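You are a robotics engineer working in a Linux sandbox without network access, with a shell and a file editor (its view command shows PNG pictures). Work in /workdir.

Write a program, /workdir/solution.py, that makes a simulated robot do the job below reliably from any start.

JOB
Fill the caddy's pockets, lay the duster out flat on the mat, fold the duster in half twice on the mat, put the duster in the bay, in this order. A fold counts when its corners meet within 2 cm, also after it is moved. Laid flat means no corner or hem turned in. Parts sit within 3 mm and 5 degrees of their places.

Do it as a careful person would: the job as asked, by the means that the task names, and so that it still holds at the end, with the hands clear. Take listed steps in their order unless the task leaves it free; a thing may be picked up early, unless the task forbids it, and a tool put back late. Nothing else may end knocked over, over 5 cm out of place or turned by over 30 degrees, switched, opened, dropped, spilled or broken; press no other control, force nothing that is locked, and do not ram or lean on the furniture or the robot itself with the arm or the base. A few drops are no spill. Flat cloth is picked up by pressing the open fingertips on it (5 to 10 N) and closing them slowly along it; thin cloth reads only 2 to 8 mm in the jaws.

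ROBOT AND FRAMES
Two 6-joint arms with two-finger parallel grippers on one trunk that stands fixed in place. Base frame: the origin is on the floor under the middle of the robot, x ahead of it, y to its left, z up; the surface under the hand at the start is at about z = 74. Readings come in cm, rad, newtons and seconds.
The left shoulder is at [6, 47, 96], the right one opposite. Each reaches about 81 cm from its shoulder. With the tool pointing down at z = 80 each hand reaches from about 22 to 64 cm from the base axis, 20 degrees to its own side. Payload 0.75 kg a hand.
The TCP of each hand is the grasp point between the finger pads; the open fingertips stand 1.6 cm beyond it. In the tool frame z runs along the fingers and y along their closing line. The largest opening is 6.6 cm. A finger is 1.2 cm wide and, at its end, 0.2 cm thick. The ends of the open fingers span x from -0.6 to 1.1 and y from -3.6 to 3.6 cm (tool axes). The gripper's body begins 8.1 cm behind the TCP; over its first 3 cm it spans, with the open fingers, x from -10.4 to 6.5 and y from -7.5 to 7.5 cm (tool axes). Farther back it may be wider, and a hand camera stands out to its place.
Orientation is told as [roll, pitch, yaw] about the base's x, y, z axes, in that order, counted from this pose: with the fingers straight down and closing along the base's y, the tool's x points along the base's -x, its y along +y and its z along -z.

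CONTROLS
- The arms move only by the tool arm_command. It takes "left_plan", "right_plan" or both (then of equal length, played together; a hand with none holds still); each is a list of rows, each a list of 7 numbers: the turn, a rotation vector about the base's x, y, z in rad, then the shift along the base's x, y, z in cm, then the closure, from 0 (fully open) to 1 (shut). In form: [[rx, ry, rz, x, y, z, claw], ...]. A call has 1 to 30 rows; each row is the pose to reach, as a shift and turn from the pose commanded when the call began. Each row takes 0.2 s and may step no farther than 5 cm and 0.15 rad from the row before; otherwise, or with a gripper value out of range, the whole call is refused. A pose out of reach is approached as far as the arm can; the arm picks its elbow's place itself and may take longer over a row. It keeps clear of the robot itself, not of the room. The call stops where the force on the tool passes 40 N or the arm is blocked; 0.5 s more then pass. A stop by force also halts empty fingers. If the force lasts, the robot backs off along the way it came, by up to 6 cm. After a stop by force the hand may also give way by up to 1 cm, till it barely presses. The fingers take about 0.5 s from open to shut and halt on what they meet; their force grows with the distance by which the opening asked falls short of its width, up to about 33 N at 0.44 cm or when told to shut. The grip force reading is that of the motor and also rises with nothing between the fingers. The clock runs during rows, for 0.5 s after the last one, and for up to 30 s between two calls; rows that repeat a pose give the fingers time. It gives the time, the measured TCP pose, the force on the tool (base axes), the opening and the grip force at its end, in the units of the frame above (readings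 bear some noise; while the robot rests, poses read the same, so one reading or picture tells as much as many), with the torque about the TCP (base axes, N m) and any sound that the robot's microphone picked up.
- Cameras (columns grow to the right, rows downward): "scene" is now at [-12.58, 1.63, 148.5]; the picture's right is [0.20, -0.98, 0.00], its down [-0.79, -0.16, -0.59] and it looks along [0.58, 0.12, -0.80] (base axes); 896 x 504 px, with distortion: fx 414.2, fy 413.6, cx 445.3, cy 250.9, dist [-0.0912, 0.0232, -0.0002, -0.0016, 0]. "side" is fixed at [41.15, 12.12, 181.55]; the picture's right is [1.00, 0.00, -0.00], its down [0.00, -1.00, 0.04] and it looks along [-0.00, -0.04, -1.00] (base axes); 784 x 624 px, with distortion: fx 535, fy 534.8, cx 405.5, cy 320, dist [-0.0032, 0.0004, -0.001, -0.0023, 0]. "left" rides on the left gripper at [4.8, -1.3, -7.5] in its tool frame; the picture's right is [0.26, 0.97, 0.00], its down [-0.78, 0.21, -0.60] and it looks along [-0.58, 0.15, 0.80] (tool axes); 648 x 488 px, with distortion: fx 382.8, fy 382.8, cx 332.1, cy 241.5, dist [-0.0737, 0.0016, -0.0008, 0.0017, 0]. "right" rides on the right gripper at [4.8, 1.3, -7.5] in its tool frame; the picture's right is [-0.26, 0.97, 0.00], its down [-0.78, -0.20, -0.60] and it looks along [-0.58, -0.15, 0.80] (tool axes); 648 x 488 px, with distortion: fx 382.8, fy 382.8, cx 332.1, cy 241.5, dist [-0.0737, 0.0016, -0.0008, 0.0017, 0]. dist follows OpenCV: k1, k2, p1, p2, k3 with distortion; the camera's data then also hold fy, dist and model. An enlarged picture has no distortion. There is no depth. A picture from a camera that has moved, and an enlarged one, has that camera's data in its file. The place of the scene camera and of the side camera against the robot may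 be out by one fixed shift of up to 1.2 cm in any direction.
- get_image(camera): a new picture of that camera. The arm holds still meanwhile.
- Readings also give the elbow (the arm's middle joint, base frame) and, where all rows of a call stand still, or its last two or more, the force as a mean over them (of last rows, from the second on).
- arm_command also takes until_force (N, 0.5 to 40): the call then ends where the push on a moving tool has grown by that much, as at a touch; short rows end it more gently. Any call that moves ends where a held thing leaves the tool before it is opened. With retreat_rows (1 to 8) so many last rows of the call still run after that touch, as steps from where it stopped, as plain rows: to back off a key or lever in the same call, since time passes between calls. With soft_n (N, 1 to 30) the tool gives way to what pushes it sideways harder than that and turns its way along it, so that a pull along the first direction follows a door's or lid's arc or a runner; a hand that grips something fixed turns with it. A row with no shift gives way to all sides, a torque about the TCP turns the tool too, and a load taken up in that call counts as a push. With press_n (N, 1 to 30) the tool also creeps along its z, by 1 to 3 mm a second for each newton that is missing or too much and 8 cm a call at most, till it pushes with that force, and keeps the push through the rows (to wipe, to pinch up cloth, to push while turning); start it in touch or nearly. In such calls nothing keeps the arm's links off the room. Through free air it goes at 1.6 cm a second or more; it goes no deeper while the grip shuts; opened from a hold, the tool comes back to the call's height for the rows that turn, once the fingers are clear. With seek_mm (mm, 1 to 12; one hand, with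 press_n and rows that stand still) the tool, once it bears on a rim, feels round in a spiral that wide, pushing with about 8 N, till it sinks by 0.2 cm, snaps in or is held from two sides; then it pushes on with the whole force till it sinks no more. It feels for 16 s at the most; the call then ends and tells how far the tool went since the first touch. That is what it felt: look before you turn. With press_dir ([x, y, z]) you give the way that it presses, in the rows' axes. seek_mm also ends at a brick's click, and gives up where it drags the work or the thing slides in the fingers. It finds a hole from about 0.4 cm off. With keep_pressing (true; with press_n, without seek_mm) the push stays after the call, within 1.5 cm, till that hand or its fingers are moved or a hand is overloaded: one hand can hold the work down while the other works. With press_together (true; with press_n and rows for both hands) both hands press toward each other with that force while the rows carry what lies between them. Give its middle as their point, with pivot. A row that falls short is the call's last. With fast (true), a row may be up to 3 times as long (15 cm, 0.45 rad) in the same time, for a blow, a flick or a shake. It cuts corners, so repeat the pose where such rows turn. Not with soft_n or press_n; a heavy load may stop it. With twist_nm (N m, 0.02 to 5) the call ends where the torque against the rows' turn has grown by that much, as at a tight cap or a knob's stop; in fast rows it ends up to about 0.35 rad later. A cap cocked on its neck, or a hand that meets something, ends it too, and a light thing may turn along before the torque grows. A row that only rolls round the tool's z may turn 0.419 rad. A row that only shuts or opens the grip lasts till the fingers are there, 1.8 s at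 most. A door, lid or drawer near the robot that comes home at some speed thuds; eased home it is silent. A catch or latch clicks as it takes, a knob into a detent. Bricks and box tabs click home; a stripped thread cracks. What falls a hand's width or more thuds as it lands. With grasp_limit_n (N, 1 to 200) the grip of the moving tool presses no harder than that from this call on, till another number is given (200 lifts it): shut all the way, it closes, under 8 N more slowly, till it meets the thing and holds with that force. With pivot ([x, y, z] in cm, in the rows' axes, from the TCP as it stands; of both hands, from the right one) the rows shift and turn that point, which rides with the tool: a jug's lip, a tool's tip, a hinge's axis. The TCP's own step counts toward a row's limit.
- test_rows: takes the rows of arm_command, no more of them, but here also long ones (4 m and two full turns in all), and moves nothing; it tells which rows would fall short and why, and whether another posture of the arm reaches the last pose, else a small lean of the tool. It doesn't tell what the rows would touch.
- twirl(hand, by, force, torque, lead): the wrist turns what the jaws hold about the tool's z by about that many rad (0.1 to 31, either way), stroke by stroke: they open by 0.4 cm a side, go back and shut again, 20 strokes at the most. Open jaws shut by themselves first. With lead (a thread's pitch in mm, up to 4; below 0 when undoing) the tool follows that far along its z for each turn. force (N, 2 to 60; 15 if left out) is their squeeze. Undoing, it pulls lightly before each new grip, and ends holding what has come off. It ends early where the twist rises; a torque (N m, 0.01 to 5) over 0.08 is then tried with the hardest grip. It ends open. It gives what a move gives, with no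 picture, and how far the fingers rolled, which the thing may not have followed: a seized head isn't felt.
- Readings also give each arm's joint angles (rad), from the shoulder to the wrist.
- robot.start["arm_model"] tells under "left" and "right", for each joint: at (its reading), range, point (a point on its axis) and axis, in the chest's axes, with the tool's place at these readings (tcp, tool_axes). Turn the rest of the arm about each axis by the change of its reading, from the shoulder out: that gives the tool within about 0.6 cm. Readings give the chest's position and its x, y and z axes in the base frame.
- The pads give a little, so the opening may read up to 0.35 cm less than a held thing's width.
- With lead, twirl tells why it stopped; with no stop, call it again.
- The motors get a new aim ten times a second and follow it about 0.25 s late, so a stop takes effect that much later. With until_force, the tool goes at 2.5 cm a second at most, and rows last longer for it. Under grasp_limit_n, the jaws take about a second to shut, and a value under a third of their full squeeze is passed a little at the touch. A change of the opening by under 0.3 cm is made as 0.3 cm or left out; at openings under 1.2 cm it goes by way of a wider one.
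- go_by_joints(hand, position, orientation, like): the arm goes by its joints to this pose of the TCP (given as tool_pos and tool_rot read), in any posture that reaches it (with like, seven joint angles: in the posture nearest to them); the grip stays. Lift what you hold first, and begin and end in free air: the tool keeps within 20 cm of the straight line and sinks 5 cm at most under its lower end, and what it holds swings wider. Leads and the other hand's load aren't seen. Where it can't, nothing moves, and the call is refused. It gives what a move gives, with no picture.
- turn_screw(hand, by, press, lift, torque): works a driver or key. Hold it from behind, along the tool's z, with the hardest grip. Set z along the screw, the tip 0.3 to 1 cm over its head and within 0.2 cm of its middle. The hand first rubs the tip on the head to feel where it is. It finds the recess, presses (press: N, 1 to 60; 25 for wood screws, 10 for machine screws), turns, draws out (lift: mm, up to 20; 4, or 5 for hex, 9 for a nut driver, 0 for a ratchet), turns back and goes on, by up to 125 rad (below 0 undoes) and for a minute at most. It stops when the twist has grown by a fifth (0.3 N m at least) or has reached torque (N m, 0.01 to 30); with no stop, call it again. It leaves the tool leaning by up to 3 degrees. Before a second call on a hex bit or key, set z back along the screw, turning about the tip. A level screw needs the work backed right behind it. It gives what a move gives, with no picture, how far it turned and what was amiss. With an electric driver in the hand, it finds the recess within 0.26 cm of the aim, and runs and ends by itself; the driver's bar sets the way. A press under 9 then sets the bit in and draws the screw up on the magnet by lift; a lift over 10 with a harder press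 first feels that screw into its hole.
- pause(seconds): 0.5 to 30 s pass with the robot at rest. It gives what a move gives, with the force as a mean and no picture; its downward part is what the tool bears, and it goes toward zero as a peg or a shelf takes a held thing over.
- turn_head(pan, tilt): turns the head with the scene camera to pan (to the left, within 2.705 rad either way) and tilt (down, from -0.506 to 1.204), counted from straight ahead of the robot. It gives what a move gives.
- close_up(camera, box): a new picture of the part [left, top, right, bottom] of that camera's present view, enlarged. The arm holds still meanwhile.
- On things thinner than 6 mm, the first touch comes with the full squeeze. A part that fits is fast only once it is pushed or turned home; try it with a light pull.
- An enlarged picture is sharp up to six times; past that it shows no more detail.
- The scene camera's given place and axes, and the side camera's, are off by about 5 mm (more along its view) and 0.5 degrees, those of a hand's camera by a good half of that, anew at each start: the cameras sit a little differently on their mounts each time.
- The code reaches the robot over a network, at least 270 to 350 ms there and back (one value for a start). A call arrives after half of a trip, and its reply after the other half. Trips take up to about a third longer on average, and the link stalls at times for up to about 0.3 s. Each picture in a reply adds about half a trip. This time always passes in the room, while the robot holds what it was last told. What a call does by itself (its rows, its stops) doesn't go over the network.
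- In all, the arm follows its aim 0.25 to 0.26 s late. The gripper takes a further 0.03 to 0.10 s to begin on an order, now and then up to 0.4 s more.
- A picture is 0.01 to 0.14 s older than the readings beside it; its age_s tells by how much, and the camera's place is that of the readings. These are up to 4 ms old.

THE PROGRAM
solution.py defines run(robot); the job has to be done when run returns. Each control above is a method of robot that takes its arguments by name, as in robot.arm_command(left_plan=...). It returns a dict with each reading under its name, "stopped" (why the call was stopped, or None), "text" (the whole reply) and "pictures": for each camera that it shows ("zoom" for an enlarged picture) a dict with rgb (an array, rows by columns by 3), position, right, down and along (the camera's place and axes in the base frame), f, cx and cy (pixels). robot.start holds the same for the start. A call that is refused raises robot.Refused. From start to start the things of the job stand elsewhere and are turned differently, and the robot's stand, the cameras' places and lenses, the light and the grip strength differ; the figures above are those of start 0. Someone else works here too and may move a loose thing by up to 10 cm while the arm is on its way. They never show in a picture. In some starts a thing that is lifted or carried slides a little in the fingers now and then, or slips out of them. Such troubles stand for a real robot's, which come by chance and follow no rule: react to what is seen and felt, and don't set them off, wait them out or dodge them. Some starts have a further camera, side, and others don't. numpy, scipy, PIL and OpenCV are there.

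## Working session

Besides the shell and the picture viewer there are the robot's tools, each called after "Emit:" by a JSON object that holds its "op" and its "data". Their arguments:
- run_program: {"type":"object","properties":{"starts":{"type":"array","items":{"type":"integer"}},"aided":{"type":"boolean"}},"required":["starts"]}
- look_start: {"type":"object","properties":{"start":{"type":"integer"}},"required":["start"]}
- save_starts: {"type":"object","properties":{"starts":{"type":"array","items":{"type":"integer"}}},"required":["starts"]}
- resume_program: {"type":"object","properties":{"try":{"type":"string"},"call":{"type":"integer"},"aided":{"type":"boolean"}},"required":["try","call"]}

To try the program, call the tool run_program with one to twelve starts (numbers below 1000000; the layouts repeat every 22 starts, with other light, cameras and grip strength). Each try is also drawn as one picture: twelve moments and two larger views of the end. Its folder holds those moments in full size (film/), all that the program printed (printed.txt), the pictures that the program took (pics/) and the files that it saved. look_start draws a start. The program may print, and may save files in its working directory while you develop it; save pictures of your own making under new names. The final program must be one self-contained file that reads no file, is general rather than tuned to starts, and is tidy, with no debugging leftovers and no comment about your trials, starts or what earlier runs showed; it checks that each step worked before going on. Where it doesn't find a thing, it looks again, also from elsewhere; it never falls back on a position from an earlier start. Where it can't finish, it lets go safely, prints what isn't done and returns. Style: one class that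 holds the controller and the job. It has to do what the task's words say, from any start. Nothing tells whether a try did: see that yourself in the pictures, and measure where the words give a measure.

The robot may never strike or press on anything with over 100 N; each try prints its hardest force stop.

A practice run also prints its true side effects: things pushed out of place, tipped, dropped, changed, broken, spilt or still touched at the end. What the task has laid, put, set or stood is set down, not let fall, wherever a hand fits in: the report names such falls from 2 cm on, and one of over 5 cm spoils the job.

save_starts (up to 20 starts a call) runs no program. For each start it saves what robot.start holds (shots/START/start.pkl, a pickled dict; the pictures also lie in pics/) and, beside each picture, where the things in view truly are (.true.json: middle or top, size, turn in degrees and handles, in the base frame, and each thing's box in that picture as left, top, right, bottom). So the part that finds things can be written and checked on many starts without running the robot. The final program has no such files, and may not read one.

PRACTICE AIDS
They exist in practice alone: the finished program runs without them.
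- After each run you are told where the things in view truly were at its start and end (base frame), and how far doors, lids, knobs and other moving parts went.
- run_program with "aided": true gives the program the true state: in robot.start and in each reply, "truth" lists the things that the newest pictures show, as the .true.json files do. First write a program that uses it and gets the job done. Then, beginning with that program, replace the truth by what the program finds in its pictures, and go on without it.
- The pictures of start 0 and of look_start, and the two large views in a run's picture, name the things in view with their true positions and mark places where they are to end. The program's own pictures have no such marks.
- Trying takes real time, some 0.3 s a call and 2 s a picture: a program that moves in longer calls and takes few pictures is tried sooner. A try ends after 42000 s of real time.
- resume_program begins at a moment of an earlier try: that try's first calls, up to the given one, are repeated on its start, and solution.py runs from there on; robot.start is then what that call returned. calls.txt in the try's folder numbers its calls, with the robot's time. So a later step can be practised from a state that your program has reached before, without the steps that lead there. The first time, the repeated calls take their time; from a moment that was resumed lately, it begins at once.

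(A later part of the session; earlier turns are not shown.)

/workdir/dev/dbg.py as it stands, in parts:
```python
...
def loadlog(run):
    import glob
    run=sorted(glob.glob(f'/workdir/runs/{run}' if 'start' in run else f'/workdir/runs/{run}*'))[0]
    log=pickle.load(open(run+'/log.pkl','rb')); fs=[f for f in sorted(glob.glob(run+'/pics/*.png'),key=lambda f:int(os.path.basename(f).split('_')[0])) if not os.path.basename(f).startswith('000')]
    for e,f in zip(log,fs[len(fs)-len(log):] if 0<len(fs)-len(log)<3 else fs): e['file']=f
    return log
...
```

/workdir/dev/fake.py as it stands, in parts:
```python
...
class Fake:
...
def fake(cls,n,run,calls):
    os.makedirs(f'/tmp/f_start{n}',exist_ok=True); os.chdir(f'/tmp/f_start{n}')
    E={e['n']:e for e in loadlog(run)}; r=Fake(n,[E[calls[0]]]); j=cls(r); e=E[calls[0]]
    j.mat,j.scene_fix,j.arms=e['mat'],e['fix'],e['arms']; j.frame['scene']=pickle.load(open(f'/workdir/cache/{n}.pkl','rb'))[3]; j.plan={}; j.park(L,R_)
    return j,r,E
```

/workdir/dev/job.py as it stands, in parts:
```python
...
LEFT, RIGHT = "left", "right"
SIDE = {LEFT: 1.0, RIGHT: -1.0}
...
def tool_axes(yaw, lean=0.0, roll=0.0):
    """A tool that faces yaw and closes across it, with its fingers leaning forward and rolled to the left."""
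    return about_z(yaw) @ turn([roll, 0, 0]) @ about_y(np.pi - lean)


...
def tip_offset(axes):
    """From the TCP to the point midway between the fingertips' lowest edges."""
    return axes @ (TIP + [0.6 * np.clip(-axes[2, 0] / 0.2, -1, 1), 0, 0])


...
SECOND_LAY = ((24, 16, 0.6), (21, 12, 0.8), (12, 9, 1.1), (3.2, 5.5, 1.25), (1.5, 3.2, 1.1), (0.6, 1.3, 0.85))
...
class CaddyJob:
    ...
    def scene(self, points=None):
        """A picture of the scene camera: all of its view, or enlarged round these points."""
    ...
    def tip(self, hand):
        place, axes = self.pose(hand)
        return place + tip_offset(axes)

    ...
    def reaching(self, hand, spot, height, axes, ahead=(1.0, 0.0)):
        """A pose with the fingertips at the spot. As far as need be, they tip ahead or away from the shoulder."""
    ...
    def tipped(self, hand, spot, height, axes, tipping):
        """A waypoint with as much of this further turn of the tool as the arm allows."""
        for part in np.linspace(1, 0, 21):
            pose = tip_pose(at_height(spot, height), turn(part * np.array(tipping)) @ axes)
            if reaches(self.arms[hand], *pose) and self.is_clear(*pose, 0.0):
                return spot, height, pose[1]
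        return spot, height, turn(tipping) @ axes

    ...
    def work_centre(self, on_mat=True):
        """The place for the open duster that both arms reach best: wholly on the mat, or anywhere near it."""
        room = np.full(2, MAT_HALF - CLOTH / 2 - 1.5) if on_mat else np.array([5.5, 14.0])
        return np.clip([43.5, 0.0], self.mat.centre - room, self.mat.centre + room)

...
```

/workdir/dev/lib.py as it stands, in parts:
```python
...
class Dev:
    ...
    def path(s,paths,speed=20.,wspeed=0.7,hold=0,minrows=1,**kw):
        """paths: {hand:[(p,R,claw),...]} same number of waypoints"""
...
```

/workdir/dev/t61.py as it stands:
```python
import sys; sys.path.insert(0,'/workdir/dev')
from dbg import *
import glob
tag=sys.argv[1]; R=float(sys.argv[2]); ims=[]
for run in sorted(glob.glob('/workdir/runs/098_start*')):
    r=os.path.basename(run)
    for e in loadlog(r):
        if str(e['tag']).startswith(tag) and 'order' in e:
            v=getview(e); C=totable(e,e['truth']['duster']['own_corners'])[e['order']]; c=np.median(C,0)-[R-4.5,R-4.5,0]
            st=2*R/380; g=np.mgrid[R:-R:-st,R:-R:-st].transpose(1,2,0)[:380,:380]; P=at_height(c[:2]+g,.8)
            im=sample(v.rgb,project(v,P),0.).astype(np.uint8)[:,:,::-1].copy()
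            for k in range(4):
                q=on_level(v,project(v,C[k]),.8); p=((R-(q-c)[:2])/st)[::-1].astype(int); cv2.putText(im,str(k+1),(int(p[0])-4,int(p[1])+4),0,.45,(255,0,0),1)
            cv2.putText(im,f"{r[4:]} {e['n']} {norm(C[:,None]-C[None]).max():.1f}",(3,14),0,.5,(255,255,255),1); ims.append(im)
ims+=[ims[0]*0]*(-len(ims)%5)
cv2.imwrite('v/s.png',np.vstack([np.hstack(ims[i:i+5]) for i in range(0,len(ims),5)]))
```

```bash
cd /workdir; cat dev/t52.py; cat dev/fake.py | head -60; cat dev/build.py dev/ed.py; cat src/e_caddy.py; diff dev/src_096/f_duster.py src/f_duster.py | grep -n -A28 "scoop" | head -90
```

```text
import sys; sys.path.insert(0,'/workdir/dev')
from fake import *
from h1 import *
Fake.Refused=ValueError
for n,run,a,b in((5,'096_start5',269,321),(9,'096_start9',243,280)):
    j,r,E=fake(H,n,run,[a]); j.truth=E[a]['truth']; j.locate_caddy=lambda:True
    rb,out=j.robot,j.out; j.restore(f'/workdir/runs/{run}/s{a}.pkl'); j.robot=rb; j.out=out; j.save=lambda *a:None; j.n=0; j.log=[]; j.pending=None; j.missed=[]; j.after_draw=None
    sh=j.see_shape(); flat=Bag(**vars(sh)); flat.corners=square(j.work_centre(),CLOTH/2); flat.yaw=0.; flat.centre=j.work_centre()
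    j.fold_lengthwise(j.first_fold_pinches(flat)); sh=j.see_shape(); r.pics=[E[b]]; j.fold_strip(sh); p=j.see_shape(); j.draw_right(p,4.5); j.shake_out()
    j.scoop(p,5.); j.lay_in_bay(p); j.look_down=lambda *a:j.scene(); job.find_duster,fd=(lambda v,*a:Bag(shape=Bag(**{**vars(p),'corners':p.corners-p.centre+j.bay_centre(),'outline':p.outline-p.centre+j.bay_centre()}))),job.find_duster; j.see_in_bay(); job.find_duster=fd
    print(open('log.txt').read()); print([e['tag'] for e in j.log])
"a kinematic stand-in for the robot, to catch errors in dev code"
import sys; sys.path.insert(0,'/workdir/dev')
from dbg import *
class Fake:
    def __init__(s,n,pics):
        s.start=pickle.load(open(f'/workdir/shots/{n}/start.pkl','rb')); s.st={k:v for k,v in s.start.items() if k!='pictures'}; s.pics=pics; s.rows=0
    def reply(s,**k): return {**s.st,'stopped':None,'text':'','pictures':{},**k}
    def arm_command(s,**k):
        for h in SIDE:
            if h+'_plan' in k:
                P=np.array(k[h+'_plan']); assert len(P)<=30; D=np.diff(np.vstack([np.zeros(7),P]),axis=0); assert norm(D[:,3:6]).max()<5.01
                r=P[-1]; s.st[h+'_tool_pos']=np.array(s.st[h+'_tool_pos'])+r[3:6]
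                s.st[h+'_tool_rot']=(Rotation.from_rotvec(r[:3])*Rotation.from_euler('xyz',s.st[h+'_tool_rot'])).as_euler('xyz')
                s.st[h+'_opening']=max(.4,(1-r[6])*FULL_GAP); s.st[h+'_grasp_force']=30
        s.st['t']+=.2*len(P)+.9; return s.reply()
    def pause(s,seconds): return s.reply()
    def turn_head(s,**k): return s.reply()
    def get_image(s,camera,**k):
        e=s.pics[0]; return s.reply(pictures={camera:{**e['pic'],'rgb':cv2.imread(e['file'])[:,:,::-1].copy()}},truth=list(e['truth'].values()))
    def close_up(s,camera,box):
        r=s.get_image(camera); r['pictures']['zoom']=r['pictures'][camera]; return r
def fake(cls,n,run,calls):
    os.makedirs(f'/tmp/f_start{n}',exist_ok=True); os.chdir(f'/tmp/f_start{n}')
    E={e['n']:e for e in loadlog(run)}; r=Fake(n,[E[calls[0]]]); j=cls(r); e=E[calls[0]]
    j.mat,j.scene_fix,j.arms=e['mat'],e['fix'],e['arms']; j.frame['scene']=pickle.load(open(f'/workdir/cache/{n}.pkl','rb'))[3]; j.plan={}; j.park(L,R_)
    return j,r,E
import glob
src=''.join(open(f).read() for f in sorted(glob.glob('/workdir/src/[a-z]_*.py')))
open('/workdir/dev/job.py','w').write(src)
def sub(f,a,b,n=1):
    s=open(f).read(); assert s.count(a)==n,(f,a[:60],s.count(a)); open(f,'w').write(s.replace(a,b))
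def between(f,a,b,new):
    s=open(f).read(); i=s.index(a); k=s.index(b,i) if b else len(s); open(f,'w').write(s[:i]+new+s[k:])
A,B,C,D,E,F=[f'/workdir/src/{n}.py' for n in('a_geom','b_cloth','c_parts','d_ctrl','e_caddy','f_duster')]

    # ------------------------------------------------------------ finding the parts

    def pocket_pose(self, part):
        return placed(self.caddy, [*part.pocket, FLOOR]), self.caddy[1]

    def is_seated(self, part):
        if part.name not in self.found:
            return False
        away, angle = mismatch(part, self.found[part.name], self.pocket_pose(part))
        return away < 0.45 and angle < 0.09

    def caddy_views(self):
        """Pictures of the bench beside the mat: from the scene camera, and then from the hand's."""
        for half in ([25, 26], [32, 50]):
            yield self.scene(np.vstack([at_height(square(self.mat.centre + [-1, -36], half), z) for z in (0, 9)]))
        yield from filter(None, (self.look_down(RIGHT, self.mat.centre + [0, y]) for y in (-38, -54)))

    def locate_caddy(self):
        """Find the caddy. The picture that shows it, or None."""
        for view in self.caddy_views():
            fit = fit_caddy(view, self.caddy, 0.6) if self.caddy else None
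            if fit is None or fit.quality < 0.4:
                fit = find_caddy(view, self.mat)
            if fit.quality > 0.3:
                self.caddy = fit.pose
                return view
        return None

    def recognise(self, view, hints):
        """Look in a picture for the missing parts: in their pockets, at their hints, standing, or fallen."""
        for part in (part for part in PARTS if part.name not in self.found):
            best = fit_part(view, part, self.pocket_pose(part), 0.5, sunk=RIM)
            if part.name in hints:
                best = preferring(best, fit_part(view, part, hints[part.name], 0.8))
            expected = best
            for fallen in (False, True):
                if best.quality < 0.5:
                    best = preferring(best, find_part(view, part, self.mat, fallen))
            if best.quality < 0.4:
                best = preferring(best, fit_part(view, part, best.pose, 1.0, LOOSE))
            if best.quality > (0.3 if best is expected else 0.42):
                self.found[part.name] = best.pose
            elif best.quality > 0.25:
                hints.setdefault(part.name, best.pose)

    def viewpoint(self, hand, spot, sight=(-9, 0, 29)):
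        """A pose from which the hand's camera has a free view of a spot on the bench, or None."""
        arm = self.arms[hand]
        for lean in sorted(np.arange(-0.6, 0.8, 0.1), key=abs):
            axes = tool_axes(heading(spot[:2] - arm.shoulder[:2]), lean)
            place = at_height(spot, 2.0) - axes @ (HAND_CAMERA + sight)
            if place[2] > TABLE + 14 and reaches(arm, place, axes) and self.is_clear(place, axes, FULL_GAP):
                return place, axes
        return None

    def look_down(self, hand, spot):
        """The hand camera's picture of a spot on the bench, seen between the fingers, or None."""
        pose = self.viewpoint(hand, spot, (-13.5, 3 * SIDE[hand], 33))
        if pose is None:
            return None
        self.move(hand, *pose, FULL_GAP, speed=22, rest=3)
        view = self.glance(hand)
        self.park(hand)
        return view

    def survey(self):
        """Find the caddy and the parts, with the hand's camera where the scene camera leaves a doubt."""
        view = self.locate_caddy()
        if view is None:
            return False
        hints, self.found = self.found, {}
        self.recognise(view, hints)
        hints.update({name: self.found.pop(name) for name in self.doubted if name in self.found})
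        self.doubted.clear()
        spots = [pose[0] for name, pose in hints.items() if name not in self.found]
        spots += [self.mat.centre + [x, y] for y in (-26, -54, 2) for x in (-18, -6, 6, 17)]
        if len(self.found) < len(PARTS):
            for pose in filter(None, (self.viewpoint(RIGHT, spot) for spot in spots)):
                self.move(RIGHT, *pose, FULL_GAP, speed=22, rest=3)
                self.recognise(self.glance(RIGHT), hints)
                if len(self.found) == len(PARTS):
                    break
            self.park(RIGHT)
        return True

    # ------------------------------------------------------------ planning

    def blocks(self, besides=None):
        """All that stands on the bench, as blocks (pose, half widths, height)."""
        parts = [part for part in PARTS if part.name in self.found and part is not besides]
        return [(self.found[part.name], part.half, part.height) for part in parts] + caddy_blocks(self.caddy)

    def room(self, pose, gap, blocks):
        """How far the gripper keeps from the blocks; below zero where it can't be at all."""
        points = body(*pose, gap)
        return clearance(points, blocks) if self.is_clear(*pose, gap) and points[:, 2].min() > TABLE + 0.1 else -1.0

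    def pose_cost(self, hand, pose, gap, blocks):
        """How awkward a pose is for the arm and among the blocks; infinite if it won't do."""
        arm = self.arms[hand]
        room = self.room(pose, gap, blocks) if reaches(arm, *pose, 1.5) else -1.0
        if room < 0.15 or not reaches(arm, pose[0] + 3 * UP, pose[1]):
            return np.inf
        stretch = norm(pose[0] - arm.hand * pose[1][:, 2] - arm.shoulder)
        return (np.arccos(np.clip(-pose[1][2, 2], -1, 1)) + 0.6 * max(1.6 - room, 0) ** 2
                + 0.08 * max(stretch - 55, 0) + 0.5 * max(0.6 - inverse(arm, *pose)[4], 0))

    def can_approach(self, hand, pose, gap):
        start = pose[0] + drawn_back(pose), pose[1]
        return reaches(self.arms[hand], *start, 0.5) and self.is_clear(*start, gap)

    def plan_move(self, hand, part, targets, rim=0.0, skews=(0.0,)):
        """The easiest grip that takes the part from where it is to one of the target poses, or None.

        With skews the fingers may also close askew on a box, and turn it into line.
        """
        blocks, source, best = self.blocks(part), self.found[part.name], None
        for grip, width in grips(part):
            gap = min(width + 2.2, FULL_GAP)
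            put, target = min(((self.pose_cost(hand, joined(target, grip), width + 1.0, blocks), target)
                               for target in targets), key=itemgetter(0))
            for spin, skew in product(spins(part), skews if put < np.inf else ()):
                take = joined((spin[0], about_z(skew) @ spin[1]), grip)
                key = (hand, part.name, *np.round((source[1] @ take[1])[:, 2] * 3))
                cost = put + 2 * abs(skew) + self.pose_cost(hand, joined(source, take), gap, blocks)
                cost += [0, 0.3, 1.5, np.inf][min(self.failures[key], 3)]
                if cost < (best.cost if best else np.inf) and self.can_approach(hand, joined(source, take), gap):
                    best = Bag(hand=hand, part=part, take=take, grip=grip, width=width, gap=gap, target=target,
                               rim=rim, cost=cost, key=key, held=None)
        return best

    def plan_seating(self, part):
        return self.plan_move(RIGHT, part, [joined(self.pocket_pose(part), spin) for spin in spins(part)], RIM - FLOOR)

    def plan_aside(self, hand, part):
        """A move to a free spot near the right arm: upright if that can be, else turned so that it can."""
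        if self.handled[part.name] > 2:
            return None
        spots = self.mat.centre + np.mgrid[-14:13:2.0, -29:-5:2.0].reshape(2, -1).T
        shoulder, pose = self.arms[RIGHT].shoulder[:2], self.found[part.name]
        crowd = cdist(spots, [other[0][:2] for other in self.found.values()]).min(1)
        free = block_distance(within(self.caddy, at_height(spots, 1.0)), CADDY_HALF, CADDY_HEIGHT)
        costs = 0.25 * np.abs(norm(spots - shoulder) - 42) + np.maximum(32 - spots[:, 0], 0) - np.minimum(crowd, 12)
        spots = spots[np.argsort(costs + 100 * ((free < 5) | (crowd < 6)))][:40:8]
        options = [(at_height(spot, 0.0), np.eye(3)) for spot in spots]
        if pose[1][2, 2] < 0.5:
            turned = [about_z(heading(shoulder - spot) - heading(pose[1][:, 2])) @ pose[1] for spot in spots]
            options += [(at_height(spot, pose[0][2] - TABLE) - part.height / 2 * axes[:, 2], axes)
                        for spot, axes in zip(spots, turned)]
        skews = np.linspace(-0.6, 0.6, 7) if len(part.half) > 1 else (0.0,)
        plans = (self.plan_move(hand, part, [joined(option, spin) for spin in spins(part, option[1][2, 2] > 0.5)],
                                skews=skews) for option in options)
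        return next(filter(None, plans), None)

    def plan_next(self, loose):
        """Seat a part, front row first; or else set it, or a part in its way, where it can be gripped."""
        row = [part for part in loose if part.pocket[0] == loose[0].pocket[0]]
        places = [pose[0] for part in row for pose in (self.found[part.name], self.pocket_pose(part))]
        nearness = {part.name: norm(places - self.found[part.name][0]).min() for part in loose[len(row):]}
        others = sorted((part for part in loose if nearness.get(part.name, 99) < 14), key=lambda p: nearness[p.name])
        plans = chain(map(self.plan_seating, row), (self.plan_aside(RIGHT, part) for part in row + others),
                      (self.plan_aside(LEFT, part) for part in row), map(self.plan_seating, loose[len(row):]))
        return next(filter(None, plans), None)

    # ------------------------------------------------------------ moving the parts

    def ferry(self, hand, path, gap, blocks, load=np.zeros((0, 3))):
        """Go up, across and down into a path, as low as the hand and its load stay clear."""
        start, points = self.goal(hand), np.vstack([hull_of(gap), load])
        for height in np.arange(max(start[0][2], path[0][0][2]), TABLE + 60, 1.0):
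            ends = [(np.r_[place[:2], height], axes, gap) for place, axes in (start, path[0])]
            rows = [row[hand] for row in rows_between(self.arms, *({hand: end} for end in ends), 2.0, 0.2, 2)]
            if height > TABLE + 22 or all(self.is_clear(*row) and placed(row, points)[:, 2].min() > TABLE + 2.5
                                          and clearance(placed(row, points), blocks) > 2.5 for row in rows):
                break
        return self.travel({hand: [ends[0][:2], (), ends[1], (), *path]}, speed=16, rest=2)

    def holds_part(self, plan):
        return -0.6 < self.opening(plan.hand) - plan.width < 0.3

    def pick(self, plan):
        """Look at the part from close by, grip it, and note how it sits in the tool. True if it is held."""
        hand, part, source = plan.hand, plan.part, self.found[plan.part.name]
        pose = joined(source, plan.take)
        back = drawn_back(pose)
        if not self.ferry(hand, [(pose[0] + back, pose[1])], plan.gap, self.blocks()):
            return False
        for share, reach in ((0.45, 1.6), (0.0, 0.8)):
            view = self.glance(hand)
            fit = fit_part(view, part, source, reach)
            if fit.quality < 0.4:
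                fit = preferring(fit, fit_part(view, part, source, reach, LOOSE))
            self.note(f"  see {fit.quality:.2f} {fit.pose[0] - source[0]}")
            if fit.quality < 0.25 or norm(fit.pose[0] - source[0]) > reach:
                return False
            source = self.found[part.name] = fit.pose
            if len(part.half) > 1 and source[1][2, 2] < 0.5 and shows_blank_top(view, part, source):
                self.found[part.name] = joined(source, (part.height * UP, about_y(np.pi)))
                return False
            pose = joined(source, plan.take)
            if clearance(body(*pose, plan.gap), self.blocks(part)) < -0.4:
                return False
            if not self.steer(hand, (pose[0] + share * back, pose[1]), speed=10):
                return False
        for _ in range(3):
            miss = self.pose(hand)[0] - pose[0]
            if miss[2] < -0.3:
                command = self.making_up(hand, pose)
                self.travel({hand: [(command[0] + 0.3 * back, command[1]), (), command]}, speed=8, rest=1)
            elif norm(miss) > 0.2:
                self.steer(hand, pose)
        place, axes = joined(undone(self.pose(hand)), source)
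        planned = undone(plan.grip)[1]
        pitch = np.cross(planned[:, 2], axes[:, 2])[1]
        plan.held = place * [1, 0, 1], about_y(pitch) @ planned
        self.move(hand, gap=0.0, rest=2)
        return self.holds_part(plan)

    def check_hold(self, plan, view):
        """See how the part sits in the fingers now, as it may have slid. True while it is held."""
        tool = self.pose(plan.hand)
        pose, closing = joined(tool, plan.held), tool[1][:, 1]
        frame = np.stack([np.cross(closing, pose[1][:, 2]), closing, pose[1][:, 2]], 1)
        fit = preferring(*(fit_part(view, plan.part, pose, 0.5, free, frame) for free in (GRIPPED, SLID)))
        if fit.quality < 0.4:
            starts = [(pose[0] - drop * UP, turn(swing * closing) @ pose[1])
                      for drop in (0, 0.8, 1.6) for swing in (-0.2, 0, 0.2)]
            fit = preferring(fit, max((fit_part(view, plan.part, start, 0.8, SLID, frame) for start in starts), key=QUALITY))
        self.note(f"  held {fit.quality:.2f} {(fit.pose[0] - pose[0]) @ frame} {np.degrees(turn_of(fit.pose[1] @ pose[1].T) @ frame)[1]:.1f}")
        if fit.quality > 0.3:
            plan.held = joined(undone(tool), fit.pose)
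        return self.holds_part(plan)

    def line_up(self, plan, target):
        """Bring the held part to a pose in free air. How far its foot was off to the side at first."""
        hand, misses = plan.hand, []
        for _ in range(4):
            now = joined(self.pose(hand), plan.held)
            misses.append(norm((now[0] - target[0])[:2]))
            self.note(f"    miss {now[0] - target[0]} {np.degrees(turn_of(now[1] @ target[1].T))}")
            if misses[-1] < 0.09 and abs(now[0][2] - target[0][2]) < 0.25 and mismatch(plan.part, now, target)[1] < 0.02:
                break
            command = self.making_up(hand, joined(target, undone(plan.held)))
            self.travel({hand: run_up(self.arms[hand], *command)}, speed=8, rest=1)
        return misses[0]

    def lower(self, plan, height):
        """Sink the held part's foot to this height. How far short of it the foot stays."""
        def short():
            return joined(self.pose(plan.hand), plan.held)[0][2] - height

        self.shift(plan.hand, -short() * UP, speed=4, rest=1)
        self.note(f"  lower {short():.2f} F {self.state[plan.hand + '_wrist_force']}")
        return short()

    def put(self, plan, target, rim):
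        """Carry the held part over its target, line it up by sight, and set it down. True once it stands."""
        hand, caddy, hover = plan.hand, self.caddy, (rim + 0.6) * UP
        place, axes = joined(target, undone(plan.held))
        path, load = run_up(self.arms[hand], place + hover + 1.2 * UP, axes), placed(plan.held, plan.part.points[::7])
        if not self.ferry(hand, path, 0.0, self.blocks(plan.part), load):
            return False
        for nudge in 0.16 * np.array([[0, 0, 0], [0, 0, 0], [1, 0, 0], [-1, 0, 0], [0, 1, 0], [0, -1, 0]]):
            for _ in range(3):
                view = self.glance(hand)
                if not self.check_hold(plan, view):
                    return False
                if rim:
                    fit = max((fit_caddy(view, caddy, reach, LEVEL) for reach in (0.4, 1.0)), key=QUALITY)
                    self.note(f"  caddy {fit.quality:.2f} {fit.pose[0] - caddy[0]}")
                    if fit.quality < 0.14 or norm(fit.pose[0] - caddy[0]) > 1.5:
                        return False
                    target, caddy = joined(fit.pose, joined(undone(caddy), target)), fit.pose
                if self.line_up(plan, (target[0] + hover + nudge, target[1])) < 0.15 or not rim:
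                    break
            fingers = within(plan.held, hull_of(plan.width)[:8])[:, 2].min()
            seat = np.clip(rim - fingers, -0.15, 0.8)
            if not rim or self.lower(plan, target[0][2] + rim - 0.7) < 0.4:
                if self.lower(plan, target[0][2] + seat) < min(0.7, 1.1 - seat):
                    return self.holds_part(plan)
            self.travel({hand: run_up(self.arms[hand], self.goal(hand)[0] + hover + UP, self.goal(hand)[1])}, speed=8)
        return False

    def move_part(self, plan):
        """Carry out a plan. A part that can't be put in its place goes back to where it was."""
        hand, part = plan.hand, plan.part
        self.handled[part.name] += not plan.rim
        if self.pick(plan):
            source = joined(self.pose(hand), plan.held)
            if self.put(plan, plan.target, plan.rim):
                self.found[part.name] = plan.target
            elif self.holds_part(plan):
                self.put(plan, source, 0.0)
        else:
            self.doubted.add(part.name)
            self.failures[plan.key] += 1
        gaps = (min(plan.width + spare, FULL_GAP) for spare in (2.2, 1.6))
        roomy = (gap for gap in gaps if self.room(self.pose(hand), gap, self.blocks(part)) > 0.2)
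        self.move(hand, gap=max(next(roomy, plan.width + 1.0), self.gap[hand]), rest=1)
        self.park(hand)

    def fill_caddy(self):
        """Seat the parts one by one, looking anew before each. True once all sit in their pockets."""
        vain_looks = 0
        for _ in range(5 * len(PARTS)):
            seen = self.survey()
            if seen and all(map(self.is_seated, PARTS)):
                return True
            loose = [part for part in PARTS if seen and part.name in self.found and not self.is_seated(part)]
            plan = self.plan_next(loose) if loose else None
            if plan:
                self.move_part(plan)
                continue
            vain_looks += 1
            if vain_looks == 3:
                break
            self.failures.clear()
        return False
121:<     def scoop(self, packet):
122----
123:>     def scoop(self, packet, gap):
124-518,519c540,542
125-<         gap, inward = 4.1, across(toward(packet.yaw))
126-<         pose = self.stance(RIGHT, at_height(packet.corners[2:].mean(0) + 0.75 * inward, 0.4), packet.yaw, gap=gap, roll=0.05)
127----
128->         inward = across(toward(packet.yaw))
129->         spot = at_height(packet.corners[2:].mean(0) + (gap / 2 - 1.3) * inward, 0.4)
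130->         pose = self.stance(RIGHT, spot, packet.yaw, gap=gap, roll=0.05)
131-534c557
132-<         end, back = self.bay_centre() + about_z(yaw)[:2, :2] @ [0.6, -5.7], across(toward(yaw))
133----
134->         end, back = self.bay_centre() + about_z(yaw)[:2, :2] @ [0.6, -4.6], across(toward(yaw))
135-539c562
136-<         self.let_go([RIGHT], -2.0 * back)
137----
138->         self.let_go([RIGHT], -2.4 * back)
139-561,562c584
140-<         packet = self.draw_right(packet, 4.5)
141-<         for _ in range(4):
142----
143->         for gap in (5.0, 5.6, 6.2, 5.6):
144-565c587
145:<             if self.locate_caddy() and self.scoop(packet):
146----
147:>             if self.locate_caddy() and self.scoop(packet, gap):
148-596a619
149->             self.shake_out()
```

```bash
cd /workdir; grep -v -E "^\s*$" runs/098_start8/log.txt | cut -c1-220 | tail -32; python3 - <<'E'
import cv2,numpy as np,glob
fs=[sorted(glob.glob(f'/workdir/shots/{k}/pics/*scene.png'))[0] for k in (0,1,6,14)]
ims=[cv2.imread(f) for f in fs]; cv2.imwrite('/workdir/v/s.png',np.vstack([np.hstack(ims[:2]),np.hstack(ims[2:])]))
E
```

```text
[160|p46|t334|r916] SURVEY SSSuSSu [ 45.   -37.06]
[160|p46|t334|r916]    !! fuse case [ 32.74 -30.48  74.68] true [ 31.97 -30.14] foot 0.3 yaw 91.0 tilt 56
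[160|p46|t334|r917] MOVE fuse case right seat cost 4.0 lean 0 w 3.2000000000000006 [ 32.74 -30.48] [ 31.89 -30.13]
[162|p47|t341|r933]   see 0.38 [-0.32  0.02 -0.  ]
[164|p48|t343|r938]   see 0.65 [0.14 0.07 1.13]
[164|p48|t343|r938]   picked False None 5.4 true [ 31.97 -30.14] foot 0.3 yaw 91.0 tilt 56
[169|p50|t353|r960]   handlook {'fuse case'}
[170|p50|t356|r966] SURVEY SSSSSSu [ 45.   -37.06]
[170|p50|t356|r966]    !! fuse case [ 32.03 -30.    74.4 ] true [ 31.97 -30.14] foot 0.3 yaw 91.0 tilt 56
[170|p50|t356|r967] MOVE lens cleaner right seat cost 0.3 lean 0 w 3.2000000000000006 [ 51.29 -10.29] [ 38.46 -30.49]
[173|p51|t366|r994]   see 0.62 [ 0.22 -0.06  0.  ]
[175|p52|t368|r999]   see 0.64 [ 0.01 -0.01  0.  ]
[178|p52|t373|r1010]   picked True [-0.03 -0.    0.05] 2.96 true [ 51.34 -10.41] foot 0.0 yaw 179.0 tilt 0
[180|p53|t379|r1032]   held 0.74 [ 0.15 -0.03 -0.15] 0.8
[180|p53|t379|r1032]   caddy 0.43 [ 0.18 -0.16 -0.04]
[180|p53|t379|r1032]     miss [-0.17  0.84  1.3 ] [-0.21 -0.17 -0.04]
[181|p53|t382|r1038]     miss [-0.12 -0.07 -0.06] [0.04 0.09 0.02]
[182|p53|t384|r1045]     miss [-0.09  0.13 -0.  ] [-0.02  0.2  -0.03]
[183|p53|t386|r1052]     miss [ 0.14  0.   -0.05] [-0.07 -0.32  0.18]
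[185|p54|t388|r1062]   held 0.73 [-0.    0.01  0.  ] 0.0
[185|p54|t388|r1062]   caddy 0.38 [0.01 0.01 0.01]
[185|p54|t388|r1062]     miss [-0.05 -0.02 -0.01] [-0.08  0.32 -0.34]
[186|p54|t390|r1068]   lower 0.05 F [0.1, 0.7, 2.2]
[187|p54|t392|r1073]   lower -0.02 F [0.7, 1.0, 5.7]
[187|p54|t392|r1073]   put True 2.96
[190|p55|t397|r1089] SURVEY SSSuSSS [ 44.99 -37.05]
[190|p55|t397|r1089]    !! fuse case [ 32.84 -30.59  74.52] true [ 31.97 -30.14] foot 0.3 yaw 91.0 tilt 56
[191|p56|t397|r1105] SURVEY SSSuSSS [ 44.99 -37.05]
[191|p56|t397|r1105]    !! fuse case [ 32.84 -30.58  74.52] true [ 31.97 -30.14] foot 0.3 yaw 91.0 tilt 56
[192|p57|t397|r1121] SURVEY SSSuSSS [ 44.99 -37.05]
[192|p57|t397|r1121]    !! fuse case [ 32.84 -30.58  74.52] true [ 31.97 -30.14] foot 0.3 yaw 91.0 tilt 56
[192|p57|t397|r1125] PARTS False
```

View /workdir/v/s.png

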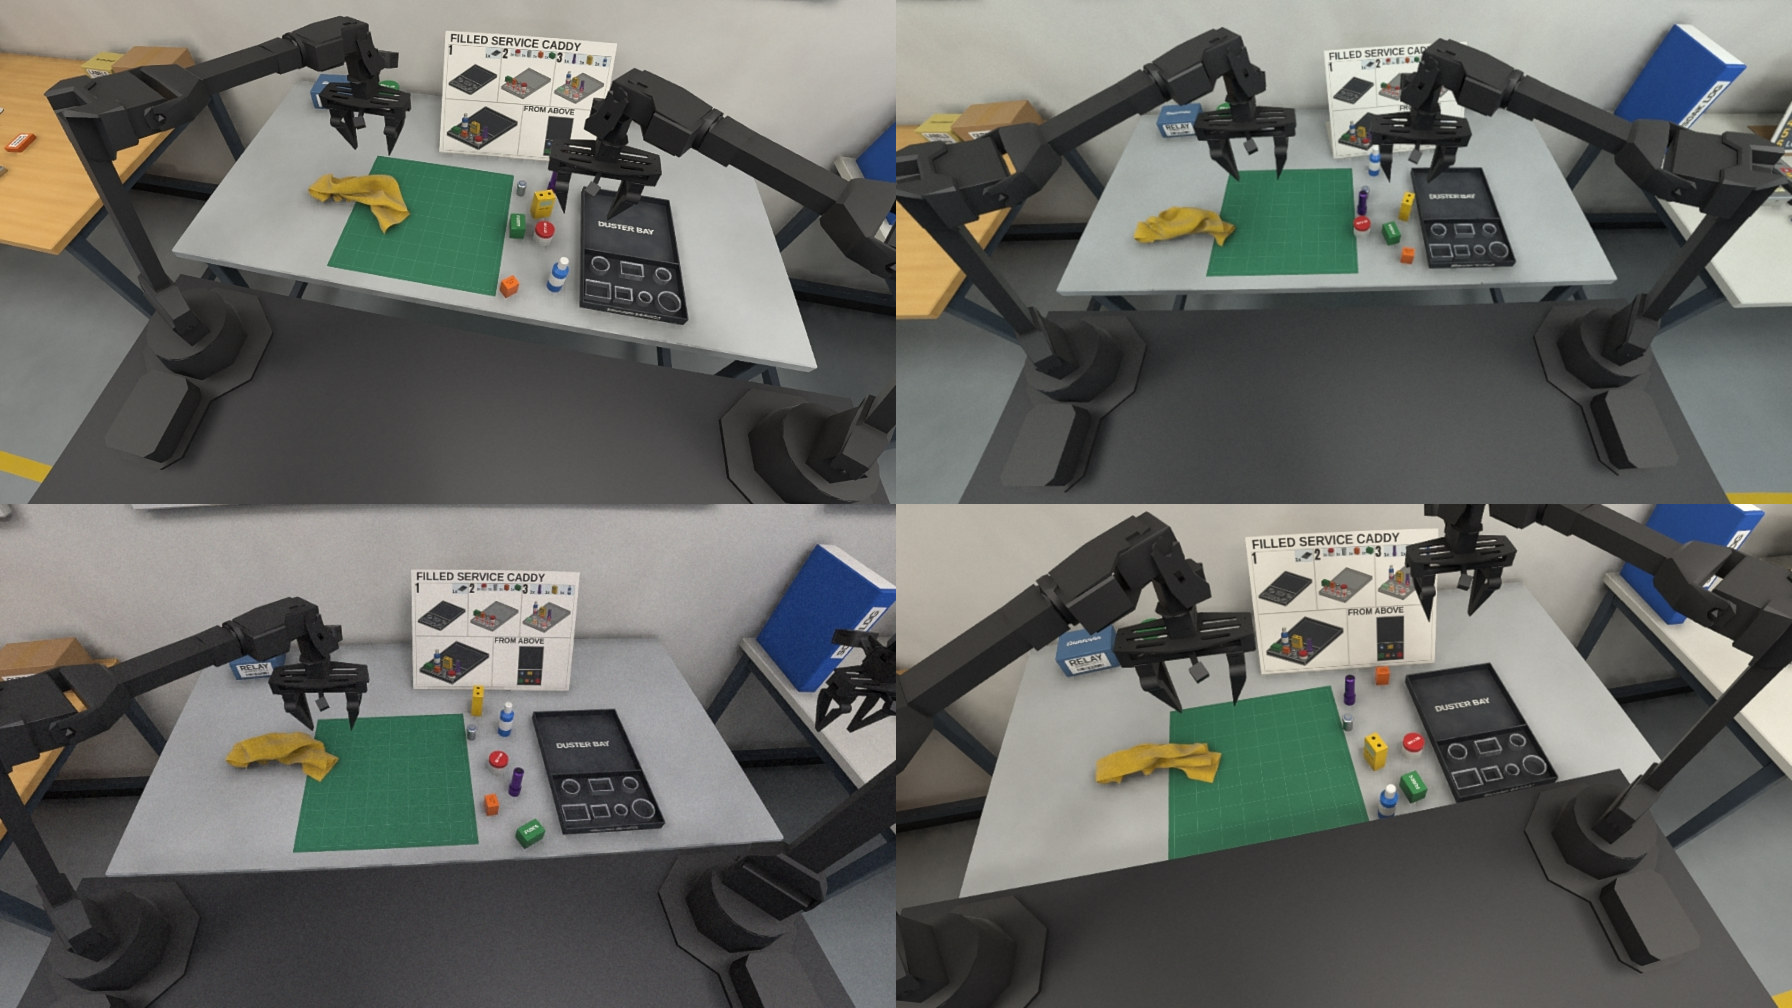

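```bash
cd /workdir; cat > dev/t62.py <<'E'
import sys; sys.path.insert(0,'/workdir/dev')
from fake import *
import job
Fake.Refused=ValueError
NEW=((29,16.5,.6),(28,14.8,.6),(20,12.6,.8),(11.5,9.8,1.05),(3.2,5.5,1.25),(1.5,3.2,1.1),(.6,1.3,.85))
for n in(0,1,6,14,9,13):
    log=loadlog(f'098_start{n}'); j,r,E=fake(Dbg,n,f'098_start{n}',[log[-1]['n']])
    for hand in SIDE:
        if hand==RIGHT and j.work_centre()[1]>4: continue
        if hand==LEFT and j.work_centre()[1]<-1: continue
        end=np.maximum(j.mat.centre+[-9.5,1.0 if hand==LEFT else -12.0],[38,6 if hand==LEFT else -18])
        print(n,hand,'mat',j.mat.centre,'work',j.work_centre(),'end',end)
        for name,P in(('old',SECOND_LAY),('new',NEW)):
            out=[]
            for b,h,roll in P:
                pose=j.reaching(hand,*j.tipped(hand,end+[0,b],h,tool_axes(0.),[roll,0,0]),(0,-SIDE[hand])); tip=pose[0]+tip_offset(pose[1])
                out.append('(%.1f %.1f r%.2f l%.2f)'%(*(tip[:2]-end),np.arcsin(pose[1][1,2]),np.arcsin(pose[1][0,2])))
            print('   ',name,*out)
E
python3 dev/t62.py; python3 dev/t61.py "zoom bay" 6; cp v/s.png v/s_bay.png; sed -n 110,200p src/a_geom.py | grep -n "^def " ; grep -n "^def \|^class " src/a_geom.py src/c_parts.py
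```

```text
0 left mat [50.9  18.12] work [48.55 15.77] end [41.4  19.12]
    old (0.0 24.0 r0.60 l0.00) (0.0 21.0 r0.80 l0.00) (0.0 12.0 r1.10 l0.00) (0.0 3.2 r1.12 l0.00) (0.0 1.5 r0.99 l0.00) (0.0 0.6 r0.85 l0.00)
    new (0.0 29.0 r0.60 l0.00) (0.0 28.0 r0.60 l0.00) (0.0 20.0 r0.80 l0.00) (0.0 11.5 r1.05 l0.00) (0.0 3.2 r1.12 l0.00) (0.0 1.5 r0.99 l0.00) (0.0 0.6 r0.85 l0.00)
1 left mat [49.1 13.6] work [46.75 11.25] end [39.6 14.6]
    old (0.0 24.0 r0.60 l0.00) (0.0 21.0 r0.80 l0.00) (0.0 12.0 r1.10 l0.00) (0.0 3.2 r0.94 l0.00) (0.0 1.5 r0.82 l0.00) (0.0 0.6 r0.72 l0.00)
    new (0.0 29.0 r0.60 l0.00) (0.0 28.0 r0.60 l0.00) (0.0 20.0 r0.80 l0.00) (0.0 11.5 r1.05 l0.00) (0.0 3.2 r0.94 l0.00) (0.0 1.5 r0.82 l0.00) (0.0 0.6 r0.72 l0.00)
6 left mat [45.07  8.57] work [43.5   6.22] end [38.    9.57]
    old (0.0 24.0 r0.60 l0.00) (0.0 21.0 r0.80 l0.00) (0.0 12.0 r1.10 l0.00) (0.0 3.2 r0.81 l0.00) (0.0 1.5 r0.66 l0.00) (0.0 0.6 r0.59 l0.00)
    new (0.0 29.0 r0.60 l0.00) (0.0 28.0 r0.60 l0.00) (0.0 20.0 r0.80 l0.00) (0.0 11.5 r1.05 l0.00) (0.0 3.2 r0.81 l0.00) (0.0 1.5 r0.66 l0.00) (0.0 0.6 r0.59 l0.00)
14 left mat [41.34  3.73] work [43.5   1.38] end [38.  6.]
    old (0.0 24.0 r0.60 l0.00) (0.0 21.0 r0.80 l0.00) (0.0 12.0 r1.04 l0.00) (0.0 3.2 r0.63 l0.00) (0.0 1.5 r0.55 l0.00) (0.0 0.6 r0.47 l0.00)
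    new (0.0 29.0 r0.60 l0.00) (0.0 28.0 r0.60 l0.00) (0.0 20.0 r0.80 l0.00) (0.0 11.5 r1.05 l0.00) (0.0 3.2 r0.63 l0.00) (0.0 1.5 r0.55 l0.00) (0.0 0.6 r0.47 l0.00)
14 right mat [41.34  3.73] work [43.5   1.38] end [38.   -8.27]
    old (0.0 24.0 r0.68 l0.00) (0.0 21.0 r0.80 l0.00) (0.0 12.0 r1.10 l0.00) (0.0 3.2 r1.06 l0.00) (0.0 1.5 r1.04 l0.00) (0.0 0.6 r0.85 l0.00)
    new (0.0 29.0 r0.98 l0.00) (0.0 28.0 r0.90 l0.00) (0.0 20.0 r0.80 l0.00) (0.0 11.5 r1.05 l0.00) (0.0 3.2 r1.06 l0.00) (0.0 1.5 r1.04 l0.00) (0.0 0.6 r0.85 l0.00)
9 right mat [39.68 -6.  ] work [42.03 -3.65] end [ 38. -18.]
    old (0.0 24.0 r0.60 l0.00) (0.0 21.0 r0.80 l0.00) (0.0 12.0 r1.10 l0.00) (0.0 3.2 r1.25 l0.00) (0.0 1.5 r1.10 l0.00) (0.0 0.6 r0.85 l0.00)
    new (0.0 29.0 r0.60 l0.00) (0.0 28.0 r0.60 l0.00) (0.0 20.0 r0.80 l0.00) (0.0 11.5 r1.05 l0.00) (0.0 3.2 r1.25 l0.00) (0.0 1.5 r1.10 l0.00) (0.0 0.6 r0.85 l0.00)
13 right mat [ 44.01 -11.38] work [43.5  -9.03] end [ 38. -18.]
    old (0.0 24.0 r0.60 l0.00) (0.0 21.0 r0.80 l0.00) (0.0 12.0 r1.10 l0.00) (0.0 3.2 r1.25 l0.00) (0.0 1.5 r1.10 l0.00) (0.0 0.6 r0.85 l0.00)
    new (0.0 29.0 r0.60 l0.00) (0.0 28.0 r0.60 l0.00) (0.0 20.0 r0.80 l0.00) (0.0 11.5 r1.05 l0.00) (0.0 3.2 r1.25 l0.00) (0.0 1.5 r1.10 l0.00) (0.0 0.6 r0.85 l0.00)
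3:def forward(arm, q):
10:def inverse(arm, place, axes, spare=1e-3):
23:def true_pose(arm, place, axes, errors=None):
30:def motor_pose(arm, place, axes):
36:def reaches(arm, place, axes, spare=1.2, twist=1.9):
46:def rows_between(arms, starts, ends, stride, twist, least):
67:def run_up(arm, place, axes):
75:def hull_of(gap):
89:def body(place, axes, gap):
src/a_geom.py:35:def turn(vector):
src/a_geom.py:39:def turn_of(matrix):
src/a_geom.py:43:def about_y(angle):
src/a_geom.py:48:def about_z(angle):
src/a_geom.py:53:def wrap(angle, period=2 * np.pi):
src/a_geom.py:57:def norm(vectors):
src/a_geom.py:61:def unit(vectors):
src/a_geom.py:66:def heading(vector):
src/a_geom.py:70:def toward(angle):
src/a_geom.py:74:def across(vectors):
src/a_geom.py:80:def at_height(points, height):
src/a_geom.py:86:def square(centre, half, yaw=0.0):
src/a_geom.py:91:def level(vector):
src/a_geom.py:95:def tool_axes(yaw, lean=0.0, roll=0.0):
src/a_geom.py:102:def arm_shape(model, chest, side):
src/a_geom.py:112:def forward(arm, q):
src/a_geom.py:119:def inverse(arm, place, axes, spare=1e-3):
src/a_geom.py:132:def true_pose(arm, place, axes, errors=None):
src/a_geom.py:139:def motor_pose(arm, place, axes):
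src/a_geom.py:145:def reaches(arm, place, axes, spare=1.2, twist=1.9):
src/a_geom.py:155:def rows_between(arms, starts, ends, stride, twist, least):
src/a_geom.py:176:def run_up(arm, place, axes):
src/a_geom.py:184:def hull_of(gap):
src/a_geom.py:198:def body(place, axes, gap):
src/a_geom.py:202:def tip_offset(axes):
src/a_geom.py:207:def tip_pose(spot, axes):
src/a_geom.py:213:def view_of(picture):
src/a_geom.py:221:def posed(view, place, axes):
src/a_geom.py:225:def nudged(view, change, pivot):
src/a_geom.py:231:def project(view, points):
src/a_geom.py:241:def rays(view, pixels):
src/a_geom.py:248:def on_level(view, pixels, height=0.0):
src/a_geom.py:254:def in_picture(view, pixels, margin=3):
src/a_geom.py:259:def sample(image, pixels, outside=np.nan):
src/a_geom.py:267:def colours(view):
src/a_geom.py:282:def peak_offsets(score, steps, least, weight=1.0):
src/a_geom.py:293:def profiles(view, image, points, tangents, steps):
src/a_geom.py:302:def misfit(view, match):
src/a_geom.py:308:def mat_lines(mat):
src/a_geom.py:323:def match_mat(view, mat, reach):
src/a_geom.py:338:def mat_votes(view, stride):
src/a_geom.py:347:def mat_overlap(spots, votes, centre, yaw, softness):
src/a_geom.py:353:def find_mat(view):
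src/a_geom.py:370:def align_to_mat(view, mat, pivot, rough):
src/a_geom.py:393:def hand_view(arm, shot, errors=None):
src/c_parts.py:18:def perimeter(half, step):
src/c_parts.py:27:def make_part(name, half, pocket, grip, key, *levels):
src/c_parts.py:55:def make_box(name, half, height, pocket, grip, paint):
src/c_parts.py:75:def has_paint(rgb, paint):
src/c_parts.py:83:def placed(pose, points):
src/c_parts.py:87:def within(pose, points):
src/c_parts.py:91:def joined(first, second):
src/c_parts.py:95:def undone(pose):
src/c_parts.py:99:def block_distance(points, half, height):
src/c_parts.py:106:def is_hidden(part, points, eye):
src/c_parts.py:114:def match_part(view, part, sunk, pose, reach):
src/c_parts.py:141:def match_caddy(view, pose, reach):
src/c_parts.py:161:def fit_pose(view, matcher, pose, middle, reach, free, frame):
src/c_parts.py:188:def paint_share(view, part, pose):
src/c_parts.py:200:def fit_part(view, part, pose, reach, free=RESTING, frame=np.eye(3), sunk=0.0):
src/c_parts.py:211:def fit_caddy(view, pose, reach, free=RESTING):
src/c_parts.py:215:def preferring(plain, other):
src/c_parts.py:220:def shows_blank_top(view, part, pose):
src/c_parts.py:228:def find_caddy(view, mat):
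src/c_parts.py:244:def attitudes(part, fallen):
src/c_parts.py:259:def find_part(view, part, mat, fallen):
src/c_parts.py:282:def spins(part, freely=False):
src/c_parts.py:288:def drawn_back(pose):
src/c_parts.py:293:def grips(part):
src/c_parts.py:301:def caddy_blocks(pose):
src/c_parts.py:310:def clearance(points, blocks):
src/c_parts.py:320:def mismatch(part, pose, wanted):
```

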